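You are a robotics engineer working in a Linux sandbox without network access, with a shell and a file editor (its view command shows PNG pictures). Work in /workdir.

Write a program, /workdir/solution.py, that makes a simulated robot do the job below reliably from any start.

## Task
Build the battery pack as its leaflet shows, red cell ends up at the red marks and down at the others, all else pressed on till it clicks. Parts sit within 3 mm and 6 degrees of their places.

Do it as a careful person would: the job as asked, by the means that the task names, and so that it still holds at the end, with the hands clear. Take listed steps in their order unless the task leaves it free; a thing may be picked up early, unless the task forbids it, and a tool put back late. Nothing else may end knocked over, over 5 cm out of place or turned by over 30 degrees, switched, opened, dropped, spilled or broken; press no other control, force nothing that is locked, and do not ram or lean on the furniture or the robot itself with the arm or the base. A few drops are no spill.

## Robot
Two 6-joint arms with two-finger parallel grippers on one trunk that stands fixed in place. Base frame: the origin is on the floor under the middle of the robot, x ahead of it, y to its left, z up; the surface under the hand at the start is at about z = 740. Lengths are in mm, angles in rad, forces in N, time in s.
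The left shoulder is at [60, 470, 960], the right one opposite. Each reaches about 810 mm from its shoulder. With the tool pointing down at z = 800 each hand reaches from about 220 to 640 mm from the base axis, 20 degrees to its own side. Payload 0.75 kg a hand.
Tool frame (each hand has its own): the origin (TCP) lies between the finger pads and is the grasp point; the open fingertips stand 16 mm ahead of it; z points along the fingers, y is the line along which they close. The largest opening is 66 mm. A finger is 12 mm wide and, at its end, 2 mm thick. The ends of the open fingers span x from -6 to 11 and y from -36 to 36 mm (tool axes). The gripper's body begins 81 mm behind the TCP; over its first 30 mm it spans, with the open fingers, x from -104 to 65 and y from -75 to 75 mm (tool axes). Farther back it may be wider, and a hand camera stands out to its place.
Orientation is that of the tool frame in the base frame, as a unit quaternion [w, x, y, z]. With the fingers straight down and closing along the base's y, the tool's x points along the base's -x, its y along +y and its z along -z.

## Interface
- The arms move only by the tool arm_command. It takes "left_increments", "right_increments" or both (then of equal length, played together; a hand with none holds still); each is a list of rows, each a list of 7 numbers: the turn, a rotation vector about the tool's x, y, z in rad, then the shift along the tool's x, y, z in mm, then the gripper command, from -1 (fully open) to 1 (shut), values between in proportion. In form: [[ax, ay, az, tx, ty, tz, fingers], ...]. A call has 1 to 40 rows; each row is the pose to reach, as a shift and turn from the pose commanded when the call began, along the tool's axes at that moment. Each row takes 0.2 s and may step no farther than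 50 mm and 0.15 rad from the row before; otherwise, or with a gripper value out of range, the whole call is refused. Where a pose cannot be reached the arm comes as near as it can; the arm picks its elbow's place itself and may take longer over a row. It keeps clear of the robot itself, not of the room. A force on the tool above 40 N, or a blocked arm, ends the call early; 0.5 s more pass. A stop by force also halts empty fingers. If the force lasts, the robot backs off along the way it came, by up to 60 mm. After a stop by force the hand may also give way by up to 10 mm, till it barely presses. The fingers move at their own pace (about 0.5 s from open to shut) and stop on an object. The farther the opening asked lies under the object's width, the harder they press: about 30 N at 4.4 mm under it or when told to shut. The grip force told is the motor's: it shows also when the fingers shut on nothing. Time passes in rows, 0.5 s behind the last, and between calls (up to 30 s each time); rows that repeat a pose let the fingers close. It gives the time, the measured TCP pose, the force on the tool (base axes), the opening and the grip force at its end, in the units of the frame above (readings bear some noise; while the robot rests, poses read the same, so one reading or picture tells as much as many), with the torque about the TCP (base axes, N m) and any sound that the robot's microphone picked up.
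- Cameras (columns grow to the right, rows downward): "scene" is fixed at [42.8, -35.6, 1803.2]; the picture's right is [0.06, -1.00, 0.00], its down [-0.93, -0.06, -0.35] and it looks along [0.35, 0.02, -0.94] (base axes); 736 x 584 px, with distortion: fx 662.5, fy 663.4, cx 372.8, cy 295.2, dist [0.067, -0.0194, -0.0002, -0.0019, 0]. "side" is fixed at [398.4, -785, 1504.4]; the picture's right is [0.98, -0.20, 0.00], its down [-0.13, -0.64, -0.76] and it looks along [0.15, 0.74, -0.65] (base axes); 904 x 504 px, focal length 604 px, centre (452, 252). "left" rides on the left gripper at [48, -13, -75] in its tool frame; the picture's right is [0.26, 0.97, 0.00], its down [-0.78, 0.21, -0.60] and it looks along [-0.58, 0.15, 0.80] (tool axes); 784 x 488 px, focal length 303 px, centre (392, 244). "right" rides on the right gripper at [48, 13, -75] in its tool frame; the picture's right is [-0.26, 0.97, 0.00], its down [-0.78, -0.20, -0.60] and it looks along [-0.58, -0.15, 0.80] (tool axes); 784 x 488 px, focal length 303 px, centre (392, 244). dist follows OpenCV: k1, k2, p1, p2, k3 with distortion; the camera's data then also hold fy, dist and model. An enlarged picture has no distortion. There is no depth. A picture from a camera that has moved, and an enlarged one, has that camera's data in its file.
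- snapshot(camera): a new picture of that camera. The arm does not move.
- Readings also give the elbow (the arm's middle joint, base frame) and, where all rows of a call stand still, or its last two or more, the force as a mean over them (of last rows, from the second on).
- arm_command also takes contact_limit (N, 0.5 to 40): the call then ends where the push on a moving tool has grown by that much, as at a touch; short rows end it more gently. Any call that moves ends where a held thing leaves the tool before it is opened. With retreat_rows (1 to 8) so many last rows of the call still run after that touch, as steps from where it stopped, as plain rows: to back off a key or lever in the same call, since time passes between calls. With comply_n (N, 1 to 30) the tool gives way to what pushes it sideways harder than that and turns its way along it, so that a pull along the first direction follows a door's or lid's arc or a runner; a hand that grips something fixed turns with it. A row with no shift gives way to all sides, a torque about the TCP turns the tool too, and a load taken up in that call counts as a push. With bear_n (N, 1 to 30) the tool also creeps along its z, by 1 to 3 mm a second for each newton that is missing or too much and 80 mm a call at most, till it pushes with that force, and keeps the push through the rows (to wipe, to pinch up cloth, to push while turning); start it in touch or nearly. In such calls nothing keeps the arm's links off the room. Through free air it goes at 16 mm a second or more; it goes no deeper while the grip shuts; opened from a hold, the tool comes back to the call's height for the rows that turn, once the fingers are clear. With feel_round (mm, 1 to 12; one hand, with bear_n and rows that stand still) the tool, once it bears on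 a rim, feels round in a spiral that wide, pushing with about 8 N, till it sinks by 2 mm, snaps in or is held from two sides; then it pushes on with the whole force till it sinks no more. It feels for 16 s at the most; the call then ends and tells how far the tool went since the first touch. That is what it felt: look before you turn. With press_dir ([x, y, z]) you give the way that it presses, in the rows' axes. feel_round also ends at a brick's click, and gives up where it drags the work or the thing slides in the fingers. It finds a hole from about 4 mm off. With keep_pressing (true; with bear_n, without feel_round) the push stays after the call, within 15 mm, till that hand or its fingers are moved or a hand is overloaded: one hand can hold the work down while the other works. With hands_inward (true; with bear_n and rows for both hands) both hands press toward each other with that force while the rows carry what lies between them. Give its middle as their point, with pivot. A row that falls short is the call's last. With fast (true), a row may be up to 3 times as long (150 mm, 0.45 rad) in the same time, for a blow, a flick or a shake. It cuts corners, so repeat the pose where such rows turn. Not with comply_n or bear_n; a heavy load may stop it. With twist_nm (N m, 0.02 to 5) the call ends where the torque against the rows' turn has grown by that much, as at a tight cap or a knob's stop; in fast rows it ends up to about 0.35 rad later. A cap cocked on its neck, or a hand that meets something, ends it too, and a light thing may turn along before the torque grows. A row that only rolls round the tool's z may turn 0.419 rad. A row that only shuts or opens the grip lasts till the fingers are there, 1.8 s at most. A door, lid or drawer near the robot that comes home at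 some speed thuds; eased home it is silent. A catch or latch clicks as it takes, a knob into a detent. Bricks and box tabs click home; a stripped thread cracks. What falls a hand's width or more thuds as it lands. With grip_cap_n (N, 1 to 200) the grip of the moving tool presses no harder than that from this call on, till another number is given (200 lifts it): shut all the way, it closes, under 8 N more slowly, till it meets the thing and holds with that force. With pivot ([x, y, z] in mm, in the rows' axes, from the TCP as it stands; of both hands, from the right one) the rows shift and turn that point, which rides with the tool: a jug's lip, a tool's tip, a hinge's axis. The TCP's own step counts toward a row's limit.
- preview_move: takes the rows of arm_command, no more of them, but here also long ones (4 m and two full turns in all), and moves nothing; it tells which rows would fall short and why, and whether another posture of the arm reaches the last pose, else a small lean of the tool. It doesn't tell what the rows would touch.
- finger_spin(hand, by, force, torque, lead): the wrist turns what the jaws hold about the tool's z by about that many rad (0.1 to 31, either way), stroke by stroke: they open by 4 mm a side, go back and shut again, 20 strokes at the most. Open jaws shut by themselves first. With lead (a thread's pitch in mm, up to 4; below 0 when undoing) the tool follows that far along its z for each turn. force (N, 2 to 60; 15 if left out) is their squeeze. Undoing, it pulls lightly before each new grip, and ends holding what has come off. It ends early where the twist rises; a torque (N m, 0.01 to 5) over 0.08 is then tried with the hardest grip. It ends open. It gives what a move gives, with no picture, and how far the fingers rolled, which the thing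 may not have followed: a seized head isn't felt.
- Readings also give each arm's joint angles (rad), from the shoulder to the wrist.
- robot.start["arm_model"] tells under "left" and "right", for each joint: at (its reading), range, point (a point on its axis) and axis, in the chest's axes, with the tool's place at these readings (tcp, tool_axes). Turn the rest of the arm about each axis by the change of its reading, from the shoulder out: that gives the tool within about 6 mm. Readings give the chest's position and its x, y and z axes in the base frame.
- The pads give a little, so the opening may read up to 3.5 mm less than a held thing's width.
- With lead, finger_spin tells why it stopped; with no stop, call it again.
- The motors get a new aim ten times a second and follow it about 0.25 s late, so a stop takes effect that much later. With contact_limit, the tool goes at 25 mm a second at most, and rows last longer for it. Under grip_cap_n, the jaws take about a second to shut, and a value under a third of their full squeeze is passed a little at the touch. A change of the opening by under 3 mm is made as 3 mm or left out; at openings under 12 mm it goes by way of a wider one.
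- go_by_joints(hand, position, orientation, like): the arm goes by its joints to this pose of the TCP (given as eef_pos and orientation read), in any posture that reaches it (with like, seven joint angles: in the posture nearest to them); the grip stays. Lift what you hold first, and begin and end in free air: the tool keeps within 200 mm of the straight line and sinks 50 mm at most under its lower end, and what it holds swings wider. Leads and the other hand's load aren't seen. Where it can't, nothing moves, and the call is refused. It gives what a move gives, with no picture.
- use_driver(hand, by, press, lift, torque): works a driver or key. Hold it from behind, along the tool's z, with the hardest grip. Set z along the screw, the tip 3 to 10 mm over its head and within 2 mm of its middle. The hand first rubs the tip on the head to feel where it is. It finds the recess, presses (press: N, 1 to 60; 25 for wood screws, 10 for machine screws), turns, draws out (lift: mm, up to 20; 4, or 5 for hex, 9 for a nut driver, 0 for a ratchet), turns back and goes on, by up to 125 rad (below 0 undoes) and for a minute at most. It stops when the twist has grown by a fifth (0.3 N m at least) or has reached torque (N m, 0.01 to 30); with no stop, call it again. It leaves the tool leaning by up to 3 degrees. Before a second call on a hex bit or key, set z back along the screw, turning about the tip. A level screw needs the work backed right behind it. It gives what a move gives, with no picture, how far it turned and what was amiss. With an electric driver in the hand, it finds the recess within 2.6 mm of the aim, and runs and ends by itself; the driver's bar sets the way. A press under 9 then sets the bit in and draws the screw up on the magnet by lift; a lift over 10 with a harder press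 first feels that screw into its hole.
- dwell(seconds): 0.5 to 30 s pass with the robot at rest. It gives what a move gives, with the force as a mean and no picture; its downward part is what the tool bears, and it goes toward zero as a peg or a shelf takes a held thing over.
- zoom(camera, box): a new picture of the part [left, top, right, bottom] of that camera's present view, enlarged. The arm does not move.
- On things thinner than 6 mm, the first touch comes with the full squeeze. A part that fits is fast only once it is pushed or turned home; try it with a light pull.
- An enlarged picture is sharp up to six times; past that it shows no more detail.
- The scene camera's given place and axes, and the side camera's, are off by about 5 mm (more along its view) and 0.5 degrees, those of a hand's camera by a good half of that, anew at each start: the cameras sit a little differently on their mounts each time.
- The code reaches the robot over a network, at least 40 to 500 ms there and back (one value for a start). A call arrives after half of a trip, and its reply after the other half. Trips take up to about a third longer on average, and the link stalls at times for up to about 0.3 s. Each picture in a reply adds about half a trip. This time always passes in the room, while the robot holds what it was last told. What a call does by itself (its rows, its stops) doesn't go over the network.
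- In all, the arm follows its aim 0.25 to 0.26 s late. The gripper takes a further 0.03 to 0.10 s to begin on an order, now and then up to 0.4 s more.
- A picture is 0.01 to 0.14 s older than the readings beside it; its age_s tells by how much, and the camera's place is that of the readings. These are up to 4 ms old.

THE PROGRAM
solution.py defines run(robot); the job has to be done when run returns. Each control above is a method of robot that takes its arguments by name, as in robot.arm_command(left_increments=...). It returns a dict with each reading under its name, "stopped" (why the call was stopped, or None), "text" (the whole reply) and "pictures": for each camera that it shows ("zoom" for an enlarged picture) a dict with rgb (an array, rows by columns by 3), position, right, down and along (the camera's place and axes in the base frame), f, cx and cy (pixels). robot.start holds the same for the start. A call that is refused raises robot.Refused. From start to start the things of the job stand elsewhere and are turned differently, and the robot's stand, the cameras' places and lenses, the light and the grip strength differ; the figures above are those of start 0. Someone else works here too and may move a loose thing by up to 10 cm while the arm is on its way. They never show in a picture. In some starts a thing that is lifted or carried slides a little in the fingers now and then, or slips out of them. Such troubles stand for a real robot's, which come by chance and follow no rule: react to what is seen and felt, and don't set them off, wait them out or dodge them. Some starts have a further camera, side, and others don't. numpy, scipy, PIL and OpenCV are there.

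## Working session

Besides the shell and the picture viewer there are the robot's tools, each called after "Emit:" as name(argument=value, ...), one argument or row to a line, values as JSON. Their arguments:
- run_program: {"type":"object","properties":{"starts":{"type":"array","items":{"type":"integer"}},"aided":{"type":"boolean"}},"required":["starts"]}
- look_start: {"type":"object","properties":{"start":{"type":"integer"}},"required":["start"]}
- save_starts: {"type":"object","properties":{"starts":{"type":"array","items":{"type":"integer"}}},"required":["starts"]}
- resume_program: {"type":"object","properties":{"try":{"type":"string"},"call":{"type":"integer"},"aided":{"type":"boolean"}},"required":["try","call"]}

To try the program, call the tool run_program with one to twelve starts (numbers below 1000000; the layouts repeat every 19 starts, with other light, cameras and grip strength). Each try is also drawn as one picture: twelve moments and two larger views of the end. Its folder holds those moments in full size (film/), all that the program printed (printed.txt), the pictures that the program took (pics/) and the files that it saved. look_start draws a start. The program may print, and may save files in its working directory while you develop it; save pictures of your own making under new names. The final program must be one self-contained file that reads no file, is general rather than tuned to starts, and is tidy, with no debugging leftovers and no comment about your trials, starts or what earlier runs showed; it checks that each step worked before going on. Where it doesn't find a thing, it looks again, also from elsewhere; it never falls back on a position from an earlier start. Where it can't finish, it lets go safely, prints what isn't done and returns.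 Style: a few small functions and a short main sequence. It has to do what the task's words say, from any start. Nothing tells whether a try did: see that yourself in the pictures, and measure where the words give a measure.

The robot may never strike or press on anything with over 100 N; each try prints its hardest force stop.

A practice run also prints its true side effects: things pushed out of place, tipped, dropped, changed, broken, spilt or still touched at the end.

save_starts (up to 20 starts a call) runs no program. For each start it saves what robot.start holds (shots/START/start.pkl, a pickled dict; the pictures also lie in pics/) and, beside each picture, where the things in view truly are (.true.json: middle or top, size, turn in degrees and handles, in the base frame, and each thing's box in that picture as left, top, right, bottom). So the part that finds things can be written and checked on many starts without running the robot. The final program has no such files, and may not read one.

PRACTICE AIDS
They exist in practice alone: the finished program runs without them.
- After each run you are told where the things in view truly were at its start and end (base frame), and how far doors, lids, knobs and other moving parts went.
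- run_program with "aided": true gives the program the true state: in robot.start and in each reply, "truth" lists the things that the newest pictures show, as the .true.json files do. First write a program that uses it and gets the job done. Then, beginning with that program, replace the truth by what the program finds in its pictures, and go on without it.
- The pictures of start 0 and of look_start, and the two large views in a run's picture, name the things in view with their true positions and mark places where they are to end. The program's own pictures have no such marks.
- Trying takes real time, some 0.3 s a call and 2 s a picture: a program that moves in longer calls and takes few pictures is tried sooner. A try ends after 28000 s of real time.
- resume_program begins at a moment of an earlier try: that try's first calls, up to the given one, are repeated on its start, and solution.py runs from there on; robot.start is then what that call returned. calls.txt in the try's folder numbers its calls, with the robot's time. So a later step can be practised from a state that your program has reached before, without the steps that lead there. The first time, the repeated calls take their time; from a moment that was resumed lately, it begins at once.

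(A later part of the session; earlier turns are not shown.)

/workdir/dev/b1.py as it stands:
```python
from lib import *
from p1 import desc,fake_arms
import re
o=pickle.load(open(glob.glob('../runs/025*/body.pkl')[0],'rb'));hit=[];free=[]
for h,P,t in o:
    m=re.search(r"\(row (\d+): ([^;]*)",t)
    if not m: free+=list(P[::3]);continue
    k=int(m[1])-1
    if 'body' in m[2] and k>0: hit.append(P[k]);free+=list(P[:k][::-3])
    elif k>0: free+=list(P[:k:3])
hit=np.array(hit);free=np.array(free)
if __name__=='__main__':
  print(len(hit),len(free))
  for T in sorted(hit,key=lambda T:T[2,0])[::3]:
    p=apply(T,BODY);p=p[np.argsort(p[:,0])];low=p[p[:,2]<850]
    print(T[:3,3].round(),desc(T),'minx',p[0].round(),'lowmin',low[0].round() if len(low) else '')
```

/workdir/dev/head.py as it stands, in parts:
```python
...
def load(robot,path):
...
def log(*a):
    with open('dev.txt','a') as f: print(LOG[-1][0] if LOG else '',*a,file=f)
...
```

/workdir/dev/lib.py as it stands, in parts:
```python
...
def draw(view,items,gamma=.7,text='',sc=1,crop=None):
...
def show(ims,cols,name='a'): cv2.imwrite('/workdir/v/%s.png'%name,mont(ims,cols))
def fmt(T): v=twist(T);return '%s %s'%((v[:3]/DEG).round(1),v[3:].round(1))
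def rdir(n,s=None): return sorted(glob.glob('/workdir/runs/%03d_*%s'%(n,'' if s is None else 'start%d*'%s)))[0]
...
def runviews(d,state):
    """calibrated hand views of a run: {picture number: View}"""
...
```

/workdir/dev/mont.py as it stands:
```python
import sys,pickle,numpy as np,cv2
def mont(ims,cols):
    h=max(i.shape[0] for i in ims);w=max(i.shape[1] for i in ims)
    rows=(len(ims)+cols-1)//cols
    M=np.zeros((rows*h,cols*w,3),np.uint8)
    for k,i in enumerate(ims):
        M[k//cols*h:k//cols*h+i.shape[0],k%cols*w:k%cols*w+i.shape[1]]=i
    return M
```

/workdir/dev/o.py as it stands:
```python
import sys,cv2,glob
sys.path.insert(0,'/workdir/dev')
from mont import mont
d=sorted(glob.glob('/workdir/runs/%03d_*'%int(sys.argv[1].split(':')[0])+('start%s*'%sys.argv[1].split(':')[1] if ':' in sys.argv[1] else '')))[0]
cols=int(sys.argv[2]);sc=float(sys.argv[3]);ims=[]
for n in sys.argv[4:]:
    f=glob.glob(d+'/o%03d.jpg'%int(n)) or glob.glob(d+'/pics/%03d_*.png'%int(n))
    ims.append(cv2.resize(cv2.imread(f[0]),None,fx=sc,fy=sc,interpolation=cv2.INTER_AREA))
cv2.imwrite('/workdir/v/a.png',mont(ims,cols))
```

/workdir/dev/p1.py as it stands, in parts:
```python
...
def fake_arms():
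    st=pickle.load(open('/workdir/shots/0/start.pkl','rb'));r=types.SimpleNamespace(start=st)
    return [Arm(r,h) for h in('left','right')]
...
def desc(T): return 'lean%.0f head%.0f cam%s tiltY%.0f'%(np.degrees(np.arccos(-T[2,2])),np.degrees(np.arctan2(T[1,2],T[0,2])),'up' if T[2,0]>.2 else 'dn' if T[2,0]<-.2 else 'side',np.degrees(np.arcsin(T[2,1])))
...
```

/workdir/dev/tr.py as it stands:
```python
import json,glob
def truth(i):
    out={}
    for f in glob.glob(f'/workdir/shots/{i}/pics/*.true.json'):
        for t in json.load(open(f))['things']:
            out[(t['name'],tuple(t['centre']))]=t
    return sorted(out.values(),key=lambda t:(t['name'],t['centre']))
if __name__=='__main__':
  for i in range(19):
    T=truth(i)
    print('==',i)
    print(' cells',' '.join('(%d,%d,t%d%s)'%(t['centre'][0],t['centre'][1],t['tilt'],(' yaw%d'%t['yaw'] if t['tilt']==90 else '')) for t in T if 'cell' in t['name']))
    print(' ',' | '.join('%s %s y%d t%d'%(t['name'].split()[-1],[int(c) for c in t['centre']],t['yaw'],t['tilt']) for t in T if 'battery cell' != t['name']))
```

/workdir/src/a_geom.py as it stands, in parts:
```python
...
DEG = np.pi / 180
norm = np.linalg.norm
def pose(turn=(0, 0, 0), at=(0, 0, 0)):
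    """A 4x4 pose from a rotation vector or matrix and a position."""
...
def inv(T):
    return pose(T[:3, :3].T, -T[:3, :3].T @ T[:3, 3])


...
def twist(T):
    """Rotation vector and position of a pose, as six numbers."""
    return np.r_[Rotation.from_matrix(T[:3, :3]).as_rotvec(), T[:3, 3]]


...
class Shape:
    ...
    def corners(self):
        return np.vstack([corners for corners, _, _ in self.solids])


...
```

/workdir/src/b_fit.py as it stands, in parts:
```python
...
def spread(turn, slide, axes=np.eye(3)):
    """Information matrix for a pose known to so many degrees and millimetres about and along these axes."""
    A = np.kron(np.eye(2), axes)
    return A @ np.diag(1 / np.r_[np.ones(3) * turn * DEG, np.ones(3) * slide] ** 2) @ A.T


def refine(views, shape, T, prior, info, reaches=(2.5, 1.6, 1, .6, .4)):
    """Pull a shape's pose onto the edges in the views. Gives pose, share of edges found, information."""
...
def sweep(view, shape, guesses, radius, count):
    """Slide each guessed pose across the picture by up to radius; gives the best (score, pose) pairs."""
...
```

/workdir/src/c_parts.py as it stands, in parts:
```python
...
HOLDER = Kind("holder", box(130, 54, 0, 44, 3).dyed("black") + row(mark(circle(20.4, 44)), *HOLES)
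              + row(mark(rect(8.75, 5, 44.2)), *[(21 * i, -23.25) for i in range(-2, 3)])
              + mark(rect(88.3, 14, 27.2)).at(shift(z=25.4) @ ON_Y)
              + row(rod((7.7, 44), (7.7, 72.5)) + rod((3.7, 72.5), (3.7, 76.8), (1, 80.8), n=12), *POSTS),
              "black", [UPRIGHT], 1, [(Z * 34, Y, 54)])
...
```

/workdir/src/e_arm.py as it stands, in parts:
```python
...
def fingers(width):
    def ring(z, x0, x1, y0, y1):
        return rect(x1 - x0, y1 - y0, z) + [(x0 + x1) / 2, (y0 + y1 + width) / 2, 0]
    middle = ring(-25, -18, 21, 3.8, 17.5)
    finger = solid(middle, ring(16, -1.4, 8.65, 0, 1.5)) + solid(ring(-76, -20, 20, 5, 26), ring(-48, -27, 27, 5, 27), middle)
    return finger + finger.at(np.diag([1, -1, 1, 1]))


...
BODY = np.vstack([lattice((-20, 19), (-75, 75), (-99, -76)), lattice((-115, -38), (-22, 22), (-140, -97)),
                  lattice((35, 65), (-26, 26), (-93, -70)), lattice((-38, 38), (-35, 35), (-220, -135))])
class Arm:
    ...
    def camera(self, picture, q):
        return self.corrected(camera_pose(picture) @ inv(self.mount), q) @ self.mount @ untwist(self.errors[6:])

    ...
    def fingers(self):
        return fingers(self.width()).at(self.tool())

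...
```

```bash
cd /workdir/dev; cat > b2.py <<'E'
from b1 import *
C=np.array([[x,y,z] for lo,hi in (((-20,-75,-99),(19,75,-76)),((-115,-22,-140),(-38,22,-97)),((35,-26,-93),(65,26,-70)),((-38,-35,-220),(38,35,-135))) for x in (lo[0],hi[0]) for y in (lo[1],hi[1]) for z in (lo[2],hi[2])],float)
def pts(T,B): return B@T[:,:3,:3].transpose(0,2,1)+T[:,None,:3,3]
for name,B in (('body',BODY),('corners',C)):
  H,F=pts(hit,B),pts(free,B);res=[]
  for x0 in range(150,200,5):
    for z0 in range(830,900,5):
        d=lambda P:np.maximum(P[...,0]-x0,P[...,2]-z0).min(1)
        h,f=d(H),d(F);res.append((h.max()-np.percentile(f,1),x0,z0,h.max(),h.min(),np.percentile(f,1),(f<h.max()).mean()))
  for r in sorted(res)[:4]: print(name,np.round(r,2))
E
python b2.py
```

```text
body [ 54.95 150.   880.    23.33 -42.96 -31.63   0.27]
body [ 54.95 155.   885.    18.33 -47.96 -36.63   0.27]
body [ 54.95 160.   890.    13.33 -52.96 -41.63   0.27]
body [ 54.95 165.   895.     8.33 -57.96 -46.63   0.27]
corners [ 54.44 150.   880.    23.33 -42.96 -31.11   0.26]
corners [ 54.44 155.   885.    18.33 -47.96 -36.11   0.26]
corners [ 54.44 160.   890.    13.33 -52.96 -41.11   0.26]
corners [ 54.44 165.   895.     8.33 -57.96 -46.11   0.26]
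```

```bash
cd /workdir/dev; cat > b2.py <<'E'
from b1 import *
def pts(T,B): return B@T[:,:3,:3].transpose(0,2,1)+T[:,None,:3,3]
B=np.vstack([BODY,fingers(66).corners()])
H,F=pts(hit,B),pts(free,B)
# occupancy of free poses in x-z: least x reached per z band
P=F.reshape(-1,3)
print([(z,int(P[(P[:,2]>=z)&(P[:,2]<z+10),0].min())) for z in range(750,960,10)])
res=[]
for x0 in range(140,200,5):
    for z0 in range(780,900,5):
        d=lambda P:np.maximum(P[...,0]-x0,P[...,2]-z0).min(1)
        h,f=d(H),d(F);res.append(((h>0).mean()*2+(f<0).mean()*4,x0,z0,(h>0).mean(),(f<0).mean()))
for r in sorted(res)[:3]: print(np.round(r,2))
_,x0,z0=sorted(res)[0][:3];d=np.maximum(H[...,0]-x0,H[...,2]-z0)
for i in np.argsort(-d.min(1))[:14]: print(d[i].min().round(),hit[i][:3,3].round(),desc(hit[i]),B[d[i].argmin()].round(),H[i,d[i].argmin()].round())
E
python b2.py
```

```text
[(750, 153), (760, 154), (770, 158), (780, 160), (790, 159), (800, 156), (810, 159), (820, 155), (830, 71), (840, 45), (850, 49), (860, 48), (870, 37), (880, 43), (890, 49), (900, 39), (910, 44), (920, 46), (930, 31), (940, 16), (950, 1)]
[  0.62 175.   845.     0.14   0.09]
[  0.66 175.   855.     0.06   0.14]
[  0.68 180.   845.     0.12   0.11]
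33.0 [280. 401. 839.] lean25 head-44 camup tiltY4 [-115.  -22.  -97.] [175. 503. 878.]
26.0 [220. 379. 896.] lean62 head-78 camdn tiltY0 [ 65. -26. -70.] [175. 464. 871.]
12.0 [245. 408. 843.] lean21 head-35 camside tiltY-21 [ 21.  50. -25.] [187. 423. 848.]
9.0 [ 245. -285.  837.] lean33 head56 camup tiltY5 [-115.  -22.  -97.] [ 158. -409.  854.]
8.0 [230. 255. 890.] lean54 head-64 camup tiltY8 [-115.  -22.  -97.] [167. 389. 853.]
8.0 [ 220. -386.  837.] lean30 head-49 camup tiltY5 [-18.  37. -25.] [ 176. -395.  853.]
8.0 [215.  30. 848.] lean21 head10 camside tiltY21 [ 21. -50. -25.] [156.  41. 853.]
7.0 [210. 300. 845.] lean17 head-53 camup tiltY-3 [-1. 34. 16.] [182. 281. 827.]
6.0 [250. 410. 840.] lean56 head-79 camdn tiltY0 [ 27. -60. -48.] [181. 452. 844.]
5.0 [ 245. -355.  884.] lean52 head3 camup tiltY-8 [-115.   22.  -97.] [  97. -365.  850.]
4.0 [210. 172. 828.] lean15 head46 camup tiltY-3 [-18. -37. -25.] [170. 187. 849.]
3.0 [215. 396. 860.] lean44 head57 camup tiltY-7 [-115.   22.  -97.] [135. 268. 848.]
2.0 [ 220. -410.  820.] lean11 head-37 camside tiltY2 [-18.  50. -25.] [ 177. -444.  843.]
1.0 [235. 267. 834.] lean23 head-15 camside tiltY23 [-18. -50. -25.] [176. 264. 837.]
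```

```bash
cd /workdir; awk '$1>=144&&$1<=155' runs/022_start46/sink.txt | cut -c1-100; python dev/o.py 22:46 2 .9 145 146 167 168
```

```text
144 [ 1.1 -1.9 -0.1] [  5.3   2.6 -20.7] drop 2.9 R F [-1.9, -1.7, 1.6] 
147 [-0.  -0.1 -0.1] [ -1.5  -0.4 -18.5] drop 2.6  F [-5.6, -4.1, 1.3] 
148 [-0.1 -0.2 -0.2] [ -0.8  -0.5 -16.4] drop 2.0  F [-1.6, -1.2, 2.0] 
149 [ 0.1 -0.4 -0.2] [ -0.1  -0.1 -14.7] drop 2.0  F [-0.7, 0.0, 2.3] 
150 [ 0.1 -0.5 -0.4] [  0.1  -0.  -14. ] drop 2.0  F [1.0, 1.3, 2.7] 
151 [ 0.1 -0.4 -0.3] [ -0.3  -0.4 -13. ] drop 2.0  F [0.6, 0.1, 2.6] 
152 [ 0.  -0.4 -0.4] [  0.6   0.3 -10. ] drop 2.0  F [-3.4, -3.6, 1.6] 
153 [0. 0. 0.] [ 0.   0.  -5.6] drop 3.7  F [-0.9, -0.7, 4.8] 
154 [0. 0. 0.] [ 0.   0.  -4.8] drop 3.2  F [-2.1, -2.5, 6.0] 
155 [0. 0. 0.] [ 0.   0.  -4.7] drop 3.1  F [-0.5, -1.0, 7.5] Traceback (most recent call last):
  File "/workdir/dev/o.py", line 8, in <module>
    ims.append(cv2.resize(cv2.imread(f[0]),None,fx=sc,fy=sc,interpolation=cv2.INTER_AREA))
                                     ~^^^
IndexError: list index out of range
```

View /workdir/v/a.png

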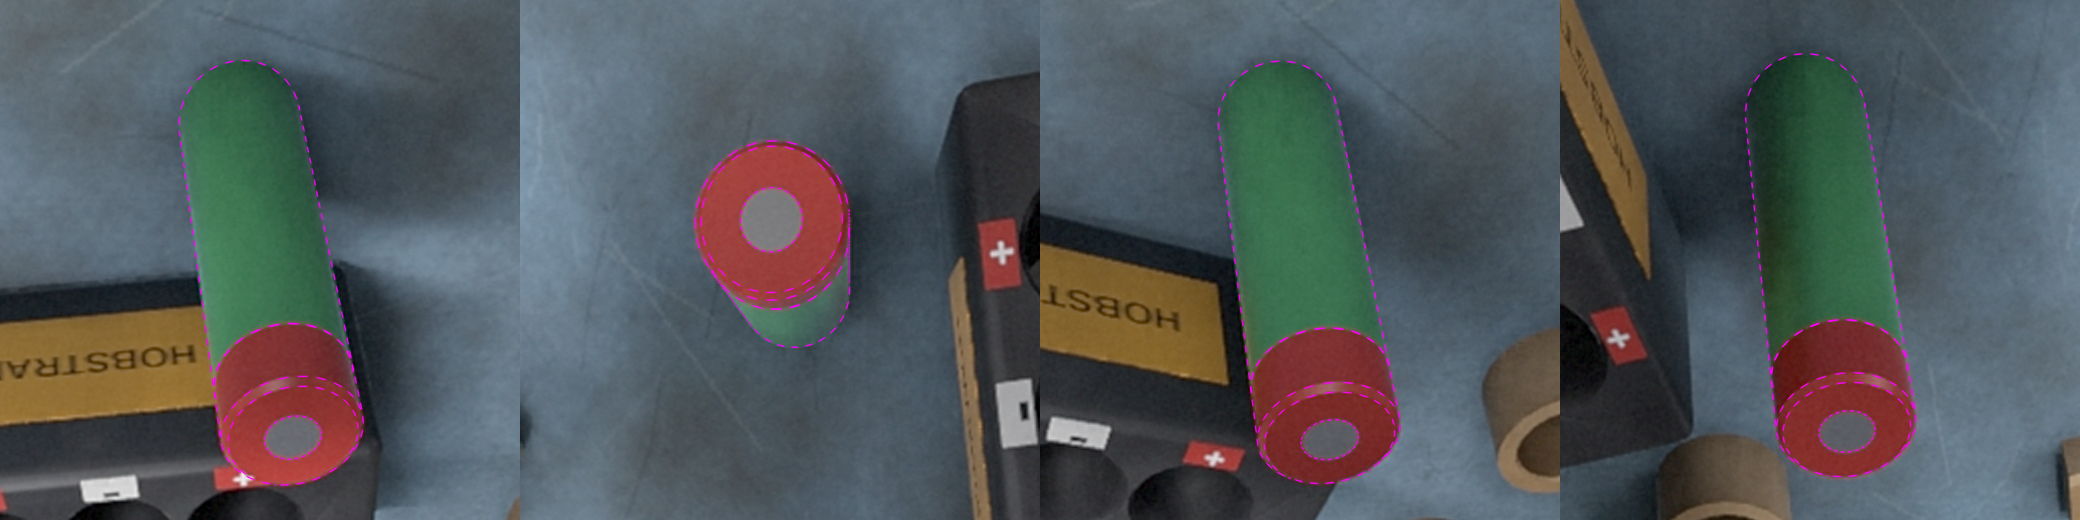

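```bash
cd /workdir; ls runs/022_start46/ | tr '\n' ' '; ls runs/022_start46/pics | tail -22 | grep png | tr '\n' ' '; ls runs/022_start46/pics | wc -l; cat >> dev/lib.py <<'E'
def zooms(d):
    L=pickle.load(open(d+'/log.pkl','rb'));files=sorted(glob.glob(d+'/pics/*_zoom.png'));ms=[l[4] for l in L if l[1]=='zoom'];return dict(zip(ms[::-1],files[::-1]))
E
python dev/o.py 22:46 2 .9 142 143 145 146 && echo ok
```

```text
calls.txt dev.txt film film.png log.pkl o073.jpg o075.jpg o093.jpg o094.jpg o100.jpg o101.jpg o125.jpg o142.jpg o143.jpg o145.jpg o146.jpg o172.jpg o182.jpg pics printed.txt sink.txt solution.py state122.pkl state168.pkl state200.pkl state70.pkl 147_zoom.png 162_zoom.png 163_zoom.png 165_zoom.png 166_zoom.png 190_zoom.png 191_zoom.png 196_zoom.png 200_zoom.png 207_zoom.png 230_zoom.png 150
ok
```

View /workdir/v/a.png

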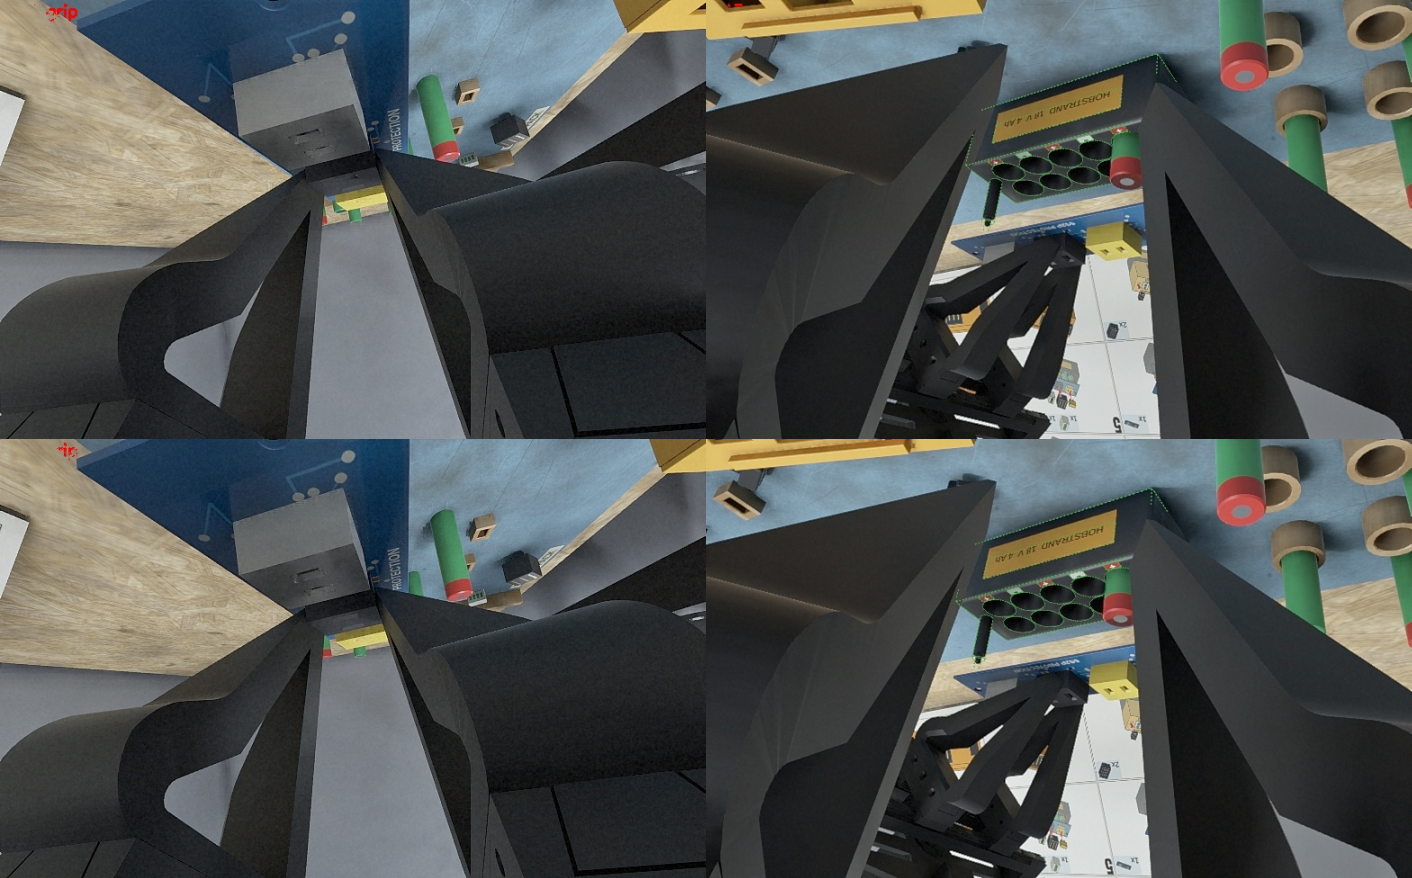

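```bash
cd /workdir; awk '$1>=106&&$1<=119' runs/022_start56/sink.txt | cut -c1-100 | tail -9; python dev/o.py 22:56 2 .9 97 98 104 105 && echo ok
```

```text
111 [-0.1  0.4 -0.3] [ -0.4  -1.  -38.7] drop 0.0  F [-3.9, -3.7, 4.8] 
112 [-0.1  0.4 -0.3] [ -0.5  -1.  -38.6] drop 0.0  F [3.3, 4.9, 5.4] 
113 [-0.1  0.4 -0.3] [ -0.5  -1.  -38.6] drop 0.0  F [-2.2, -2.5, 5.2] 
114 [-0.1  0.4  0.1] [ -0.4  -0.8 -38.6] drop 0.0  F [-1.1, -1.8, 4.7] 
115 [-0.1  0.4  0.1] [ -0.4  -0.8 -38.6] drop 0.0  F [-2.1, -0.7, 5.6] 
116 [-0.1  0.5 -0. ] [ -0.6  -0.8 -38.6] drop 0.0  F [-0.5, -1.4, 5.4] 
117 [0.1 0.4 0. ] [ -0.5  -0.5 -38.6] drop 2.0  F [-6.6, -7.4, 6.3] 
118 [0. 0. 0.] [  0.    0.  -38.9] drop 2.0  F [0.9, 2.2, 8.0] 
119 [0. 0. 0.] [  0.    0.  -38.9] drop 2.0  F [0.7, 0.7, 8.7] 
ok
```

View /workdir/v/a.png

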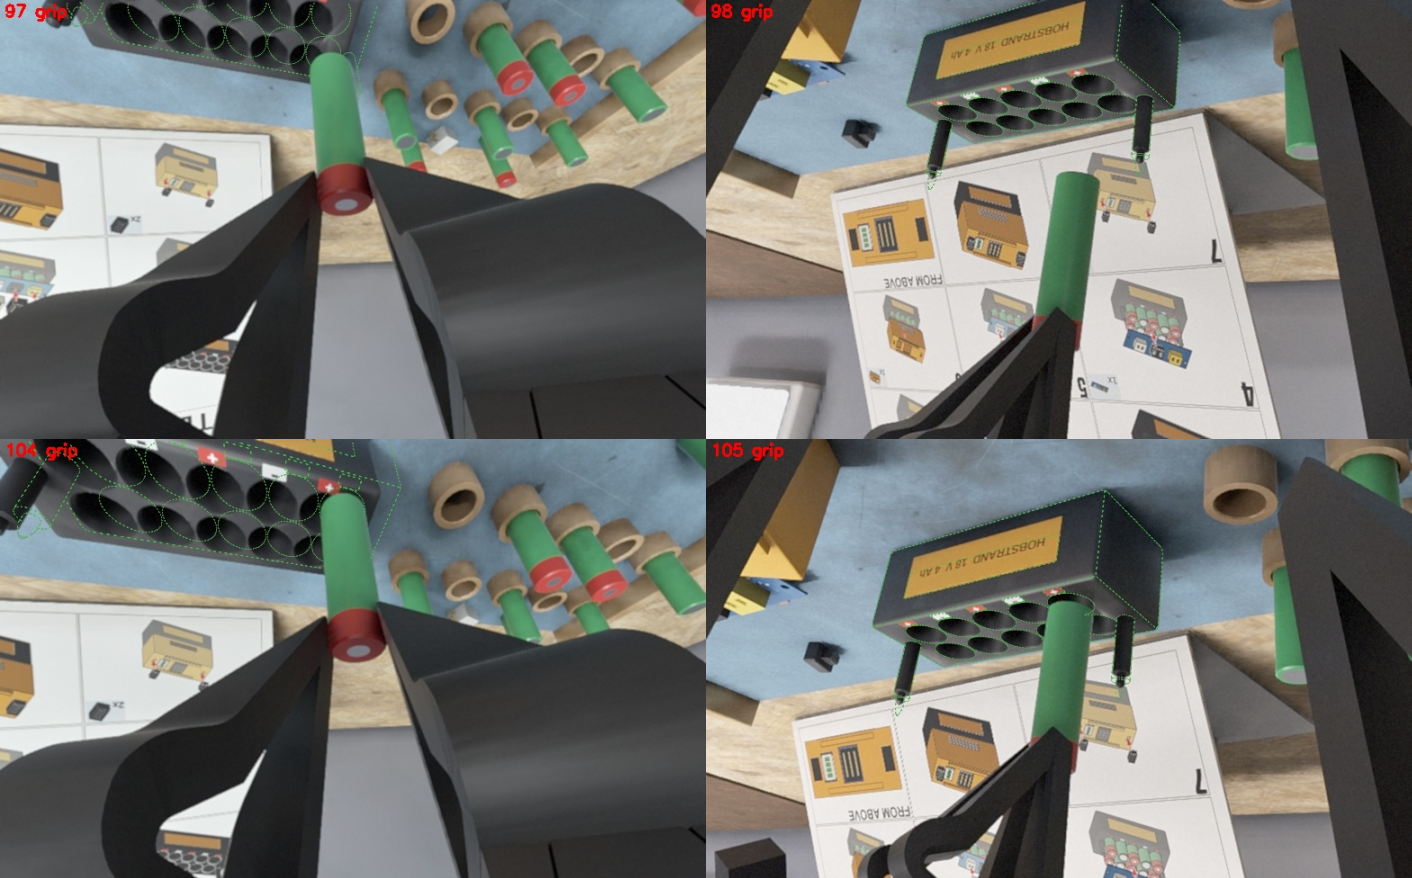

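```bash
cd /workdir/dev; cat > c6.py <<'E'
from lib import *
run,s=int(sys.argv[1]),int(sys.argv[2]);d=rdir(run,s);st=sorted(glob.glob(d+'/state*.pkl'),key=lambda f:int(f.split('state')[-1][:-4]))[0];S=pickle.load(open(st,'rb'))
V=runviews(d,st);H=S['holder'];print(fmt(H));ims=[]
for a in S['arms']: print((a['errors'][:9]/DEG).round(1),a['errors'][9:].round(1))
L={l[4]:l for l in pickle.load(open(d+'/log.pkl','rb'))}
for m,v in V.items():
    if L[m][0]>S['n']: break
    gs=sweep(v,HOLDER.shape,[H@pose(Z*a*DEG) for a in range(-8,9,2)],45,5)
    T,q,_=max((refine([v],HOLDER.shape,G,G,spread(6,20),(4,3,2,1.5,1,.6,.4)) for _,G in gs+[(0,H)]),key=lambda f:f[1])
    r=L[max(k for k in L if k<m and 'left_width' in L[k][3])][3]
    print(m,v.hand,'%.2f'%q,fmt(inv(H)@T),np.delete(r[v.hand+'_joint angles'],2));ims.append(cv2.resize(draw(v,[(HOLDER.shape,H)],text=str(m)),None,fx=.5,fy=.5,interpolation=cv2.INTER_AREA))
show(ims,4)
E
python c6.py 22 56; python c6.py 22 46 | cut -c1-70
```

```text
[  0.    0.  -89.9] [508.3 -32.3 751. ]
[ 0.8  0.1 -0.1 -1.2 -0.1 -0.9 -0.3 -0.2 -0.2] [ 1.9  0.5 -5.7]
[ 0.9  0.5 -0.1 -3.3  0.2  0.   0.5  0.   0. ] [0.6 4.1 1. ]
21 left 0.73 [ 0.1  0.2 -0. ] [ 0.5  0.2 -0.3] [ 0.6   0.51  1.46  0.36  0.45 -2.83]
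23 left 0.71 [-0.4  0.1  0.1] [-0.3 -0.3  0.3] [ 1.15  0.6   1.4  -1.22  0.69 -2.34]
25 left 0.71 [0.2 0.3 0. ] [ 0.2  0.1 -0.6] [ 0.62  0.83  0.74  0.05  1.33 -1.78]
27 left 0.72 [-0.4 -0.2 -0.2] [ 0.8  0.2 -0.9] [ 0.88  0.38  1.96 -1.89  0.46 -0.16]
30 left 0.71 [-0.4  0.1  0. ] [ 0.2  0.2 -0.2] [ 0.6   0.45  1.63  0.92  0.9  -0.06]
32 left 0.69 [-0.   0.   0.1] [ 0.  -0.3  0.2] [ 1.01  0.68  1.05 -0.05  1.17  0.99]
34 left 0.70 [-0.2  0.1  0.2] [-0.2 -0.4  0.5] [ 1.07  0.51  1.57 -0.51  0.38  2.23]
36 left 0.68 [ 0.2  0.5 -0.1] [-0.2 -0.   0.3] [0.49 0.81 0.92 0.65 0.92 2.88]
39 right 0.69 [ 0.1 -0.6 -0.1] [ 4.4 -1.   2. ] [ 0.55  0.42  1.6   0.43  0.41 -2.92]
41 right 0.72 [ 0.2 -0.2 -0.1] [ 0.4  0.2 -0.8] [ 1.19  0.94  0.76 -1.04  1.27 -2.4 ]
43 right 0.67 [ 0.  -0.6 -0.3] [ 2.4 -0.1  2.6] [ 0.77  0.35  1.75 -0.75  0.46 -1.35]
45 right 0.59 [-0.3 -1.2 -0.5] [8.9 8.  1.8] [ 0.68  0.46  1.43  0.23  1.14 -0.28]
47 right 0.59 [-0.  -0.2  0.1] [ 1.7 -2.6  1.6] [ 0.84  0.3   2.07 -1.97  0.47 -0.08]
50 right 0.66 [-0.8 -0.1  0.3] [ 4.2 -4.3  0.7] [0.51 0.36 1.96 2.23 0.3  1.54]
52 right 0.75 [-0.7 -0.9 -0. ] [10.9 -0.3 -1.6] [0.39 0.8  1.   1.09 1.2  1.54]
55 right 0.68 [-0.1 -0.6 -0.4] [ 7.3 -0.2  0.2] [ 1.17  0.7   1.18 -0.76  0.84  2.79]
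[ -0.   -0.  -90.8] [512.6  18.2 751. ]
[ 1.6  0.6 -0.6 -3.4 -1.   3.5 -0.   0.2  0. ] [ 3.  -0.9 -2.3]
[-1.3 -0.1  0.1  2.5  0.8  0.2 -0.3 -0.1 -0.1] [1.7 0.4 3.9]
21 left 0.71 [ 1.8  0.3 -0.1] [-0.1  1.9 -1.3] [ 1.03  0.63  1.17 -0.6
23 left 0.85 [0.1 0.2 0. ] [-0.1 -0.2 -0.1] [ 0.68  0.9   0.71 -0.09  
25 left 0.80 [-0.2  0.5  0.1] [-0.2 -0.4  0.5] [ 0.96  0.36  1.81 -1.4
27 left 0.78 [-0.3  0.1  0. ] [ 0.3  0.2 -0.3] [ 0.68  0.43  1.49  0.2
29 left 0.79 [-0.3  0.1  0.1] [-0.1 -0.3  0.2] [0.65 0.32 1.92 1.63 0.
31 left 0.76 [ 0.   0.1 -0. ] [ 0.   0.1 -0. ] [0.87 0.41 1.54 0.26 0.
33 left 0.70 [-0.   0.2 -0. ] [-0.3  0.   0.1] [ 1.05  0.85  0.76 -0.1
35 left 0.76 [0.1 0.1 0.1] [-0.2  0.4  0.4] [0.43 0.71 1.16 0.73 0.84 
38 right 0.77 [ 0.  -0.3  0.1] [0.3 0.  0.2] [ 0.62  0.51  1.48  0.38 
40 right 0.79 [ 2.1  0.4 -0. ] [-0.6  0.3 -0.9] [ 1.03  0.78  0.88 -0.
42 right 0.73 [ 1.6  0.3 -0.1] [-0.4  0.6 -0.7] [ 1.01  0.47  1.65 -1.
44 right 0.67 [ 0.1 -0.2 -0.2] [-0.  -0.1  0.5] [ 0.74  0.56  1.27  0.
46 right 0.70 [-0.1 -0.2 -0.1] [ 0.2 -0.1  0.2] [0.71 0.42 1.76 1.53 0
48 right 0.76 [ 0.2 -0.3 -0.2] [ 0.3 -0.1 -0. ] [0.91 0.53 1.35 0.25 0
50 right 0.82 [ 0.  -0.3  0.1] [ 0.1 -0.   0.4] [0.46 0.93 0.77 1.04 1
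52 right 0.71 [ 0.1 -0.2  0.1] [0.4 0.1 0. ] [0.5  0.86 0.91 0.67 0.92
```

```bash
cd /workdir/dev; cat > c7.py <<'E'
from lib import *
from p1 import fake_arms
def getshots(run,s):
    d=rdir(run,s);st=sorted(glob.glob(d+'/state*.pkl'),key=lambda f:int(f.split('state')[-1][:-4]))[0];S=pickle.load(open(st,'rb'))
    V=runviews(d,st);H=S['holder'];L={l[4]:l for l in pickle.load(open(d+'/log.pkl','rb'))};Z_=zooms(d);arms=fake_arms();shots=[]
    for a,x in zip(arms,S['arms']): a.__dict__.update(x)
    for m,v in V.items():
        if L[m][0]>S['n']: break
        gs=sweep(v,HOLDER.shape,[H@pose(Z*a*DEG) for a in range(-8,9,2)],45,5)
        T,q,info=max((refine([v],HOLDER.shape,G,G,spread(6,20),(4,3,2,1.5,1,.6,.4)) for _,G in gs+[(0,H)]),key=lambda f:f[1])
        r=L[max(k for k in L if k<m and 'left_width' in L[k][3])][3]
        shots.append((v.hand=='right',json.load(open(Z_[m][:-4]+'.json')),np.delete(r[v.hand+'_joint angles'],2),inv(v.T)@T,info))
    return arms,H,shots
if __name__=='__main__':
  arms,H,shots=getshots(22,56);pickle.dump((H,shots),open('sh56.pkl','wb'))
  sigma = np.r_[np.tile(np.r_[np.array([.6, .6, .6, 2, 2, 2.5, .3, .3, .3]) * DEG, 2.5, 2.5, 5], 2), 2 * DEG, 15, 15];floor=np.linalg.inv(spread(.12,.12))
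  W=[np.linalg.cholesky(np.linalg.inv(np.linalg.inv(s[4]+spread(6,20))+floor)).T for s in shots]
  def res(x,raw=False):
    arms[0].errors,arms[1].errors,(yaw,dx,dy)=np.split(x*sigma,[12,24]);T=H@pose(Z*yaw,(dx,dy,0))
    e=[twist(inv(arms[a].camera(p,q)@seen)@T) for a,p,q,seen,_ in shots]
    return e if raw else np.concatenate([w@v for w,v in zip(W,e)]+[x])
  for loss,n in (('soft_l1',12),('soft_l1',200),('linear',50)):
    r=least_squares(res,np.zeros(27),loss=loss,f_scale=2,max_nfev=n);x=r.x*sigma;print(loss,n,r.nfev,r.cost.round(),(x[12:21]/DEG).round(1),x[21:].round(1));print([norm(e[3:]).round(1).item() for e in res(r.x,True)])
E
python c7.py
```

```text
soft_l1 12 12 393.0 [ 0.6  0.2 -0.1 -2.6  0.1 -1.4  0.1  0.  -0. ] [ 0.8 -1.2  4.6  0.   4.7  4.3]
[1.8, 0.4, 1.7, 1.7, 0.3, 1.0, 1.2, 0.6, 0.9, 1.6, 0.6, 2.4, 1.4, 0.8, 1.5, 3.4]
soft_l1 200 21 85.0 [ 1.3  0.5 -0.7 -2.8  0.2 -0.4  0.4  0.2  0.1] [ 3.1 -1.6  5.8  0.  -2.8  3. ]
[0.6, 0.5, 0.7, 1.2, 0.4, 0.4, 0.7, 0.3, 0.6, 0.6, 0.6, 0.2, 0.2, 0.3, 0.1, 0.6]
linear 50 7 104.0 [ 1.3  0.5 -0.6 -2.8  0.2 -0.3  0.4  0.2  0.1] [ 3.1 -1.6  5.8  0.  -2.6  3.1]
[0.6, 0.6, 0.6, 1.2, 0.4, 0.4, 0.7, 0.3, 0.6, 0.5, 0.6, 0.2, 0.3, 0.4, 0.1, 0.5]
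```

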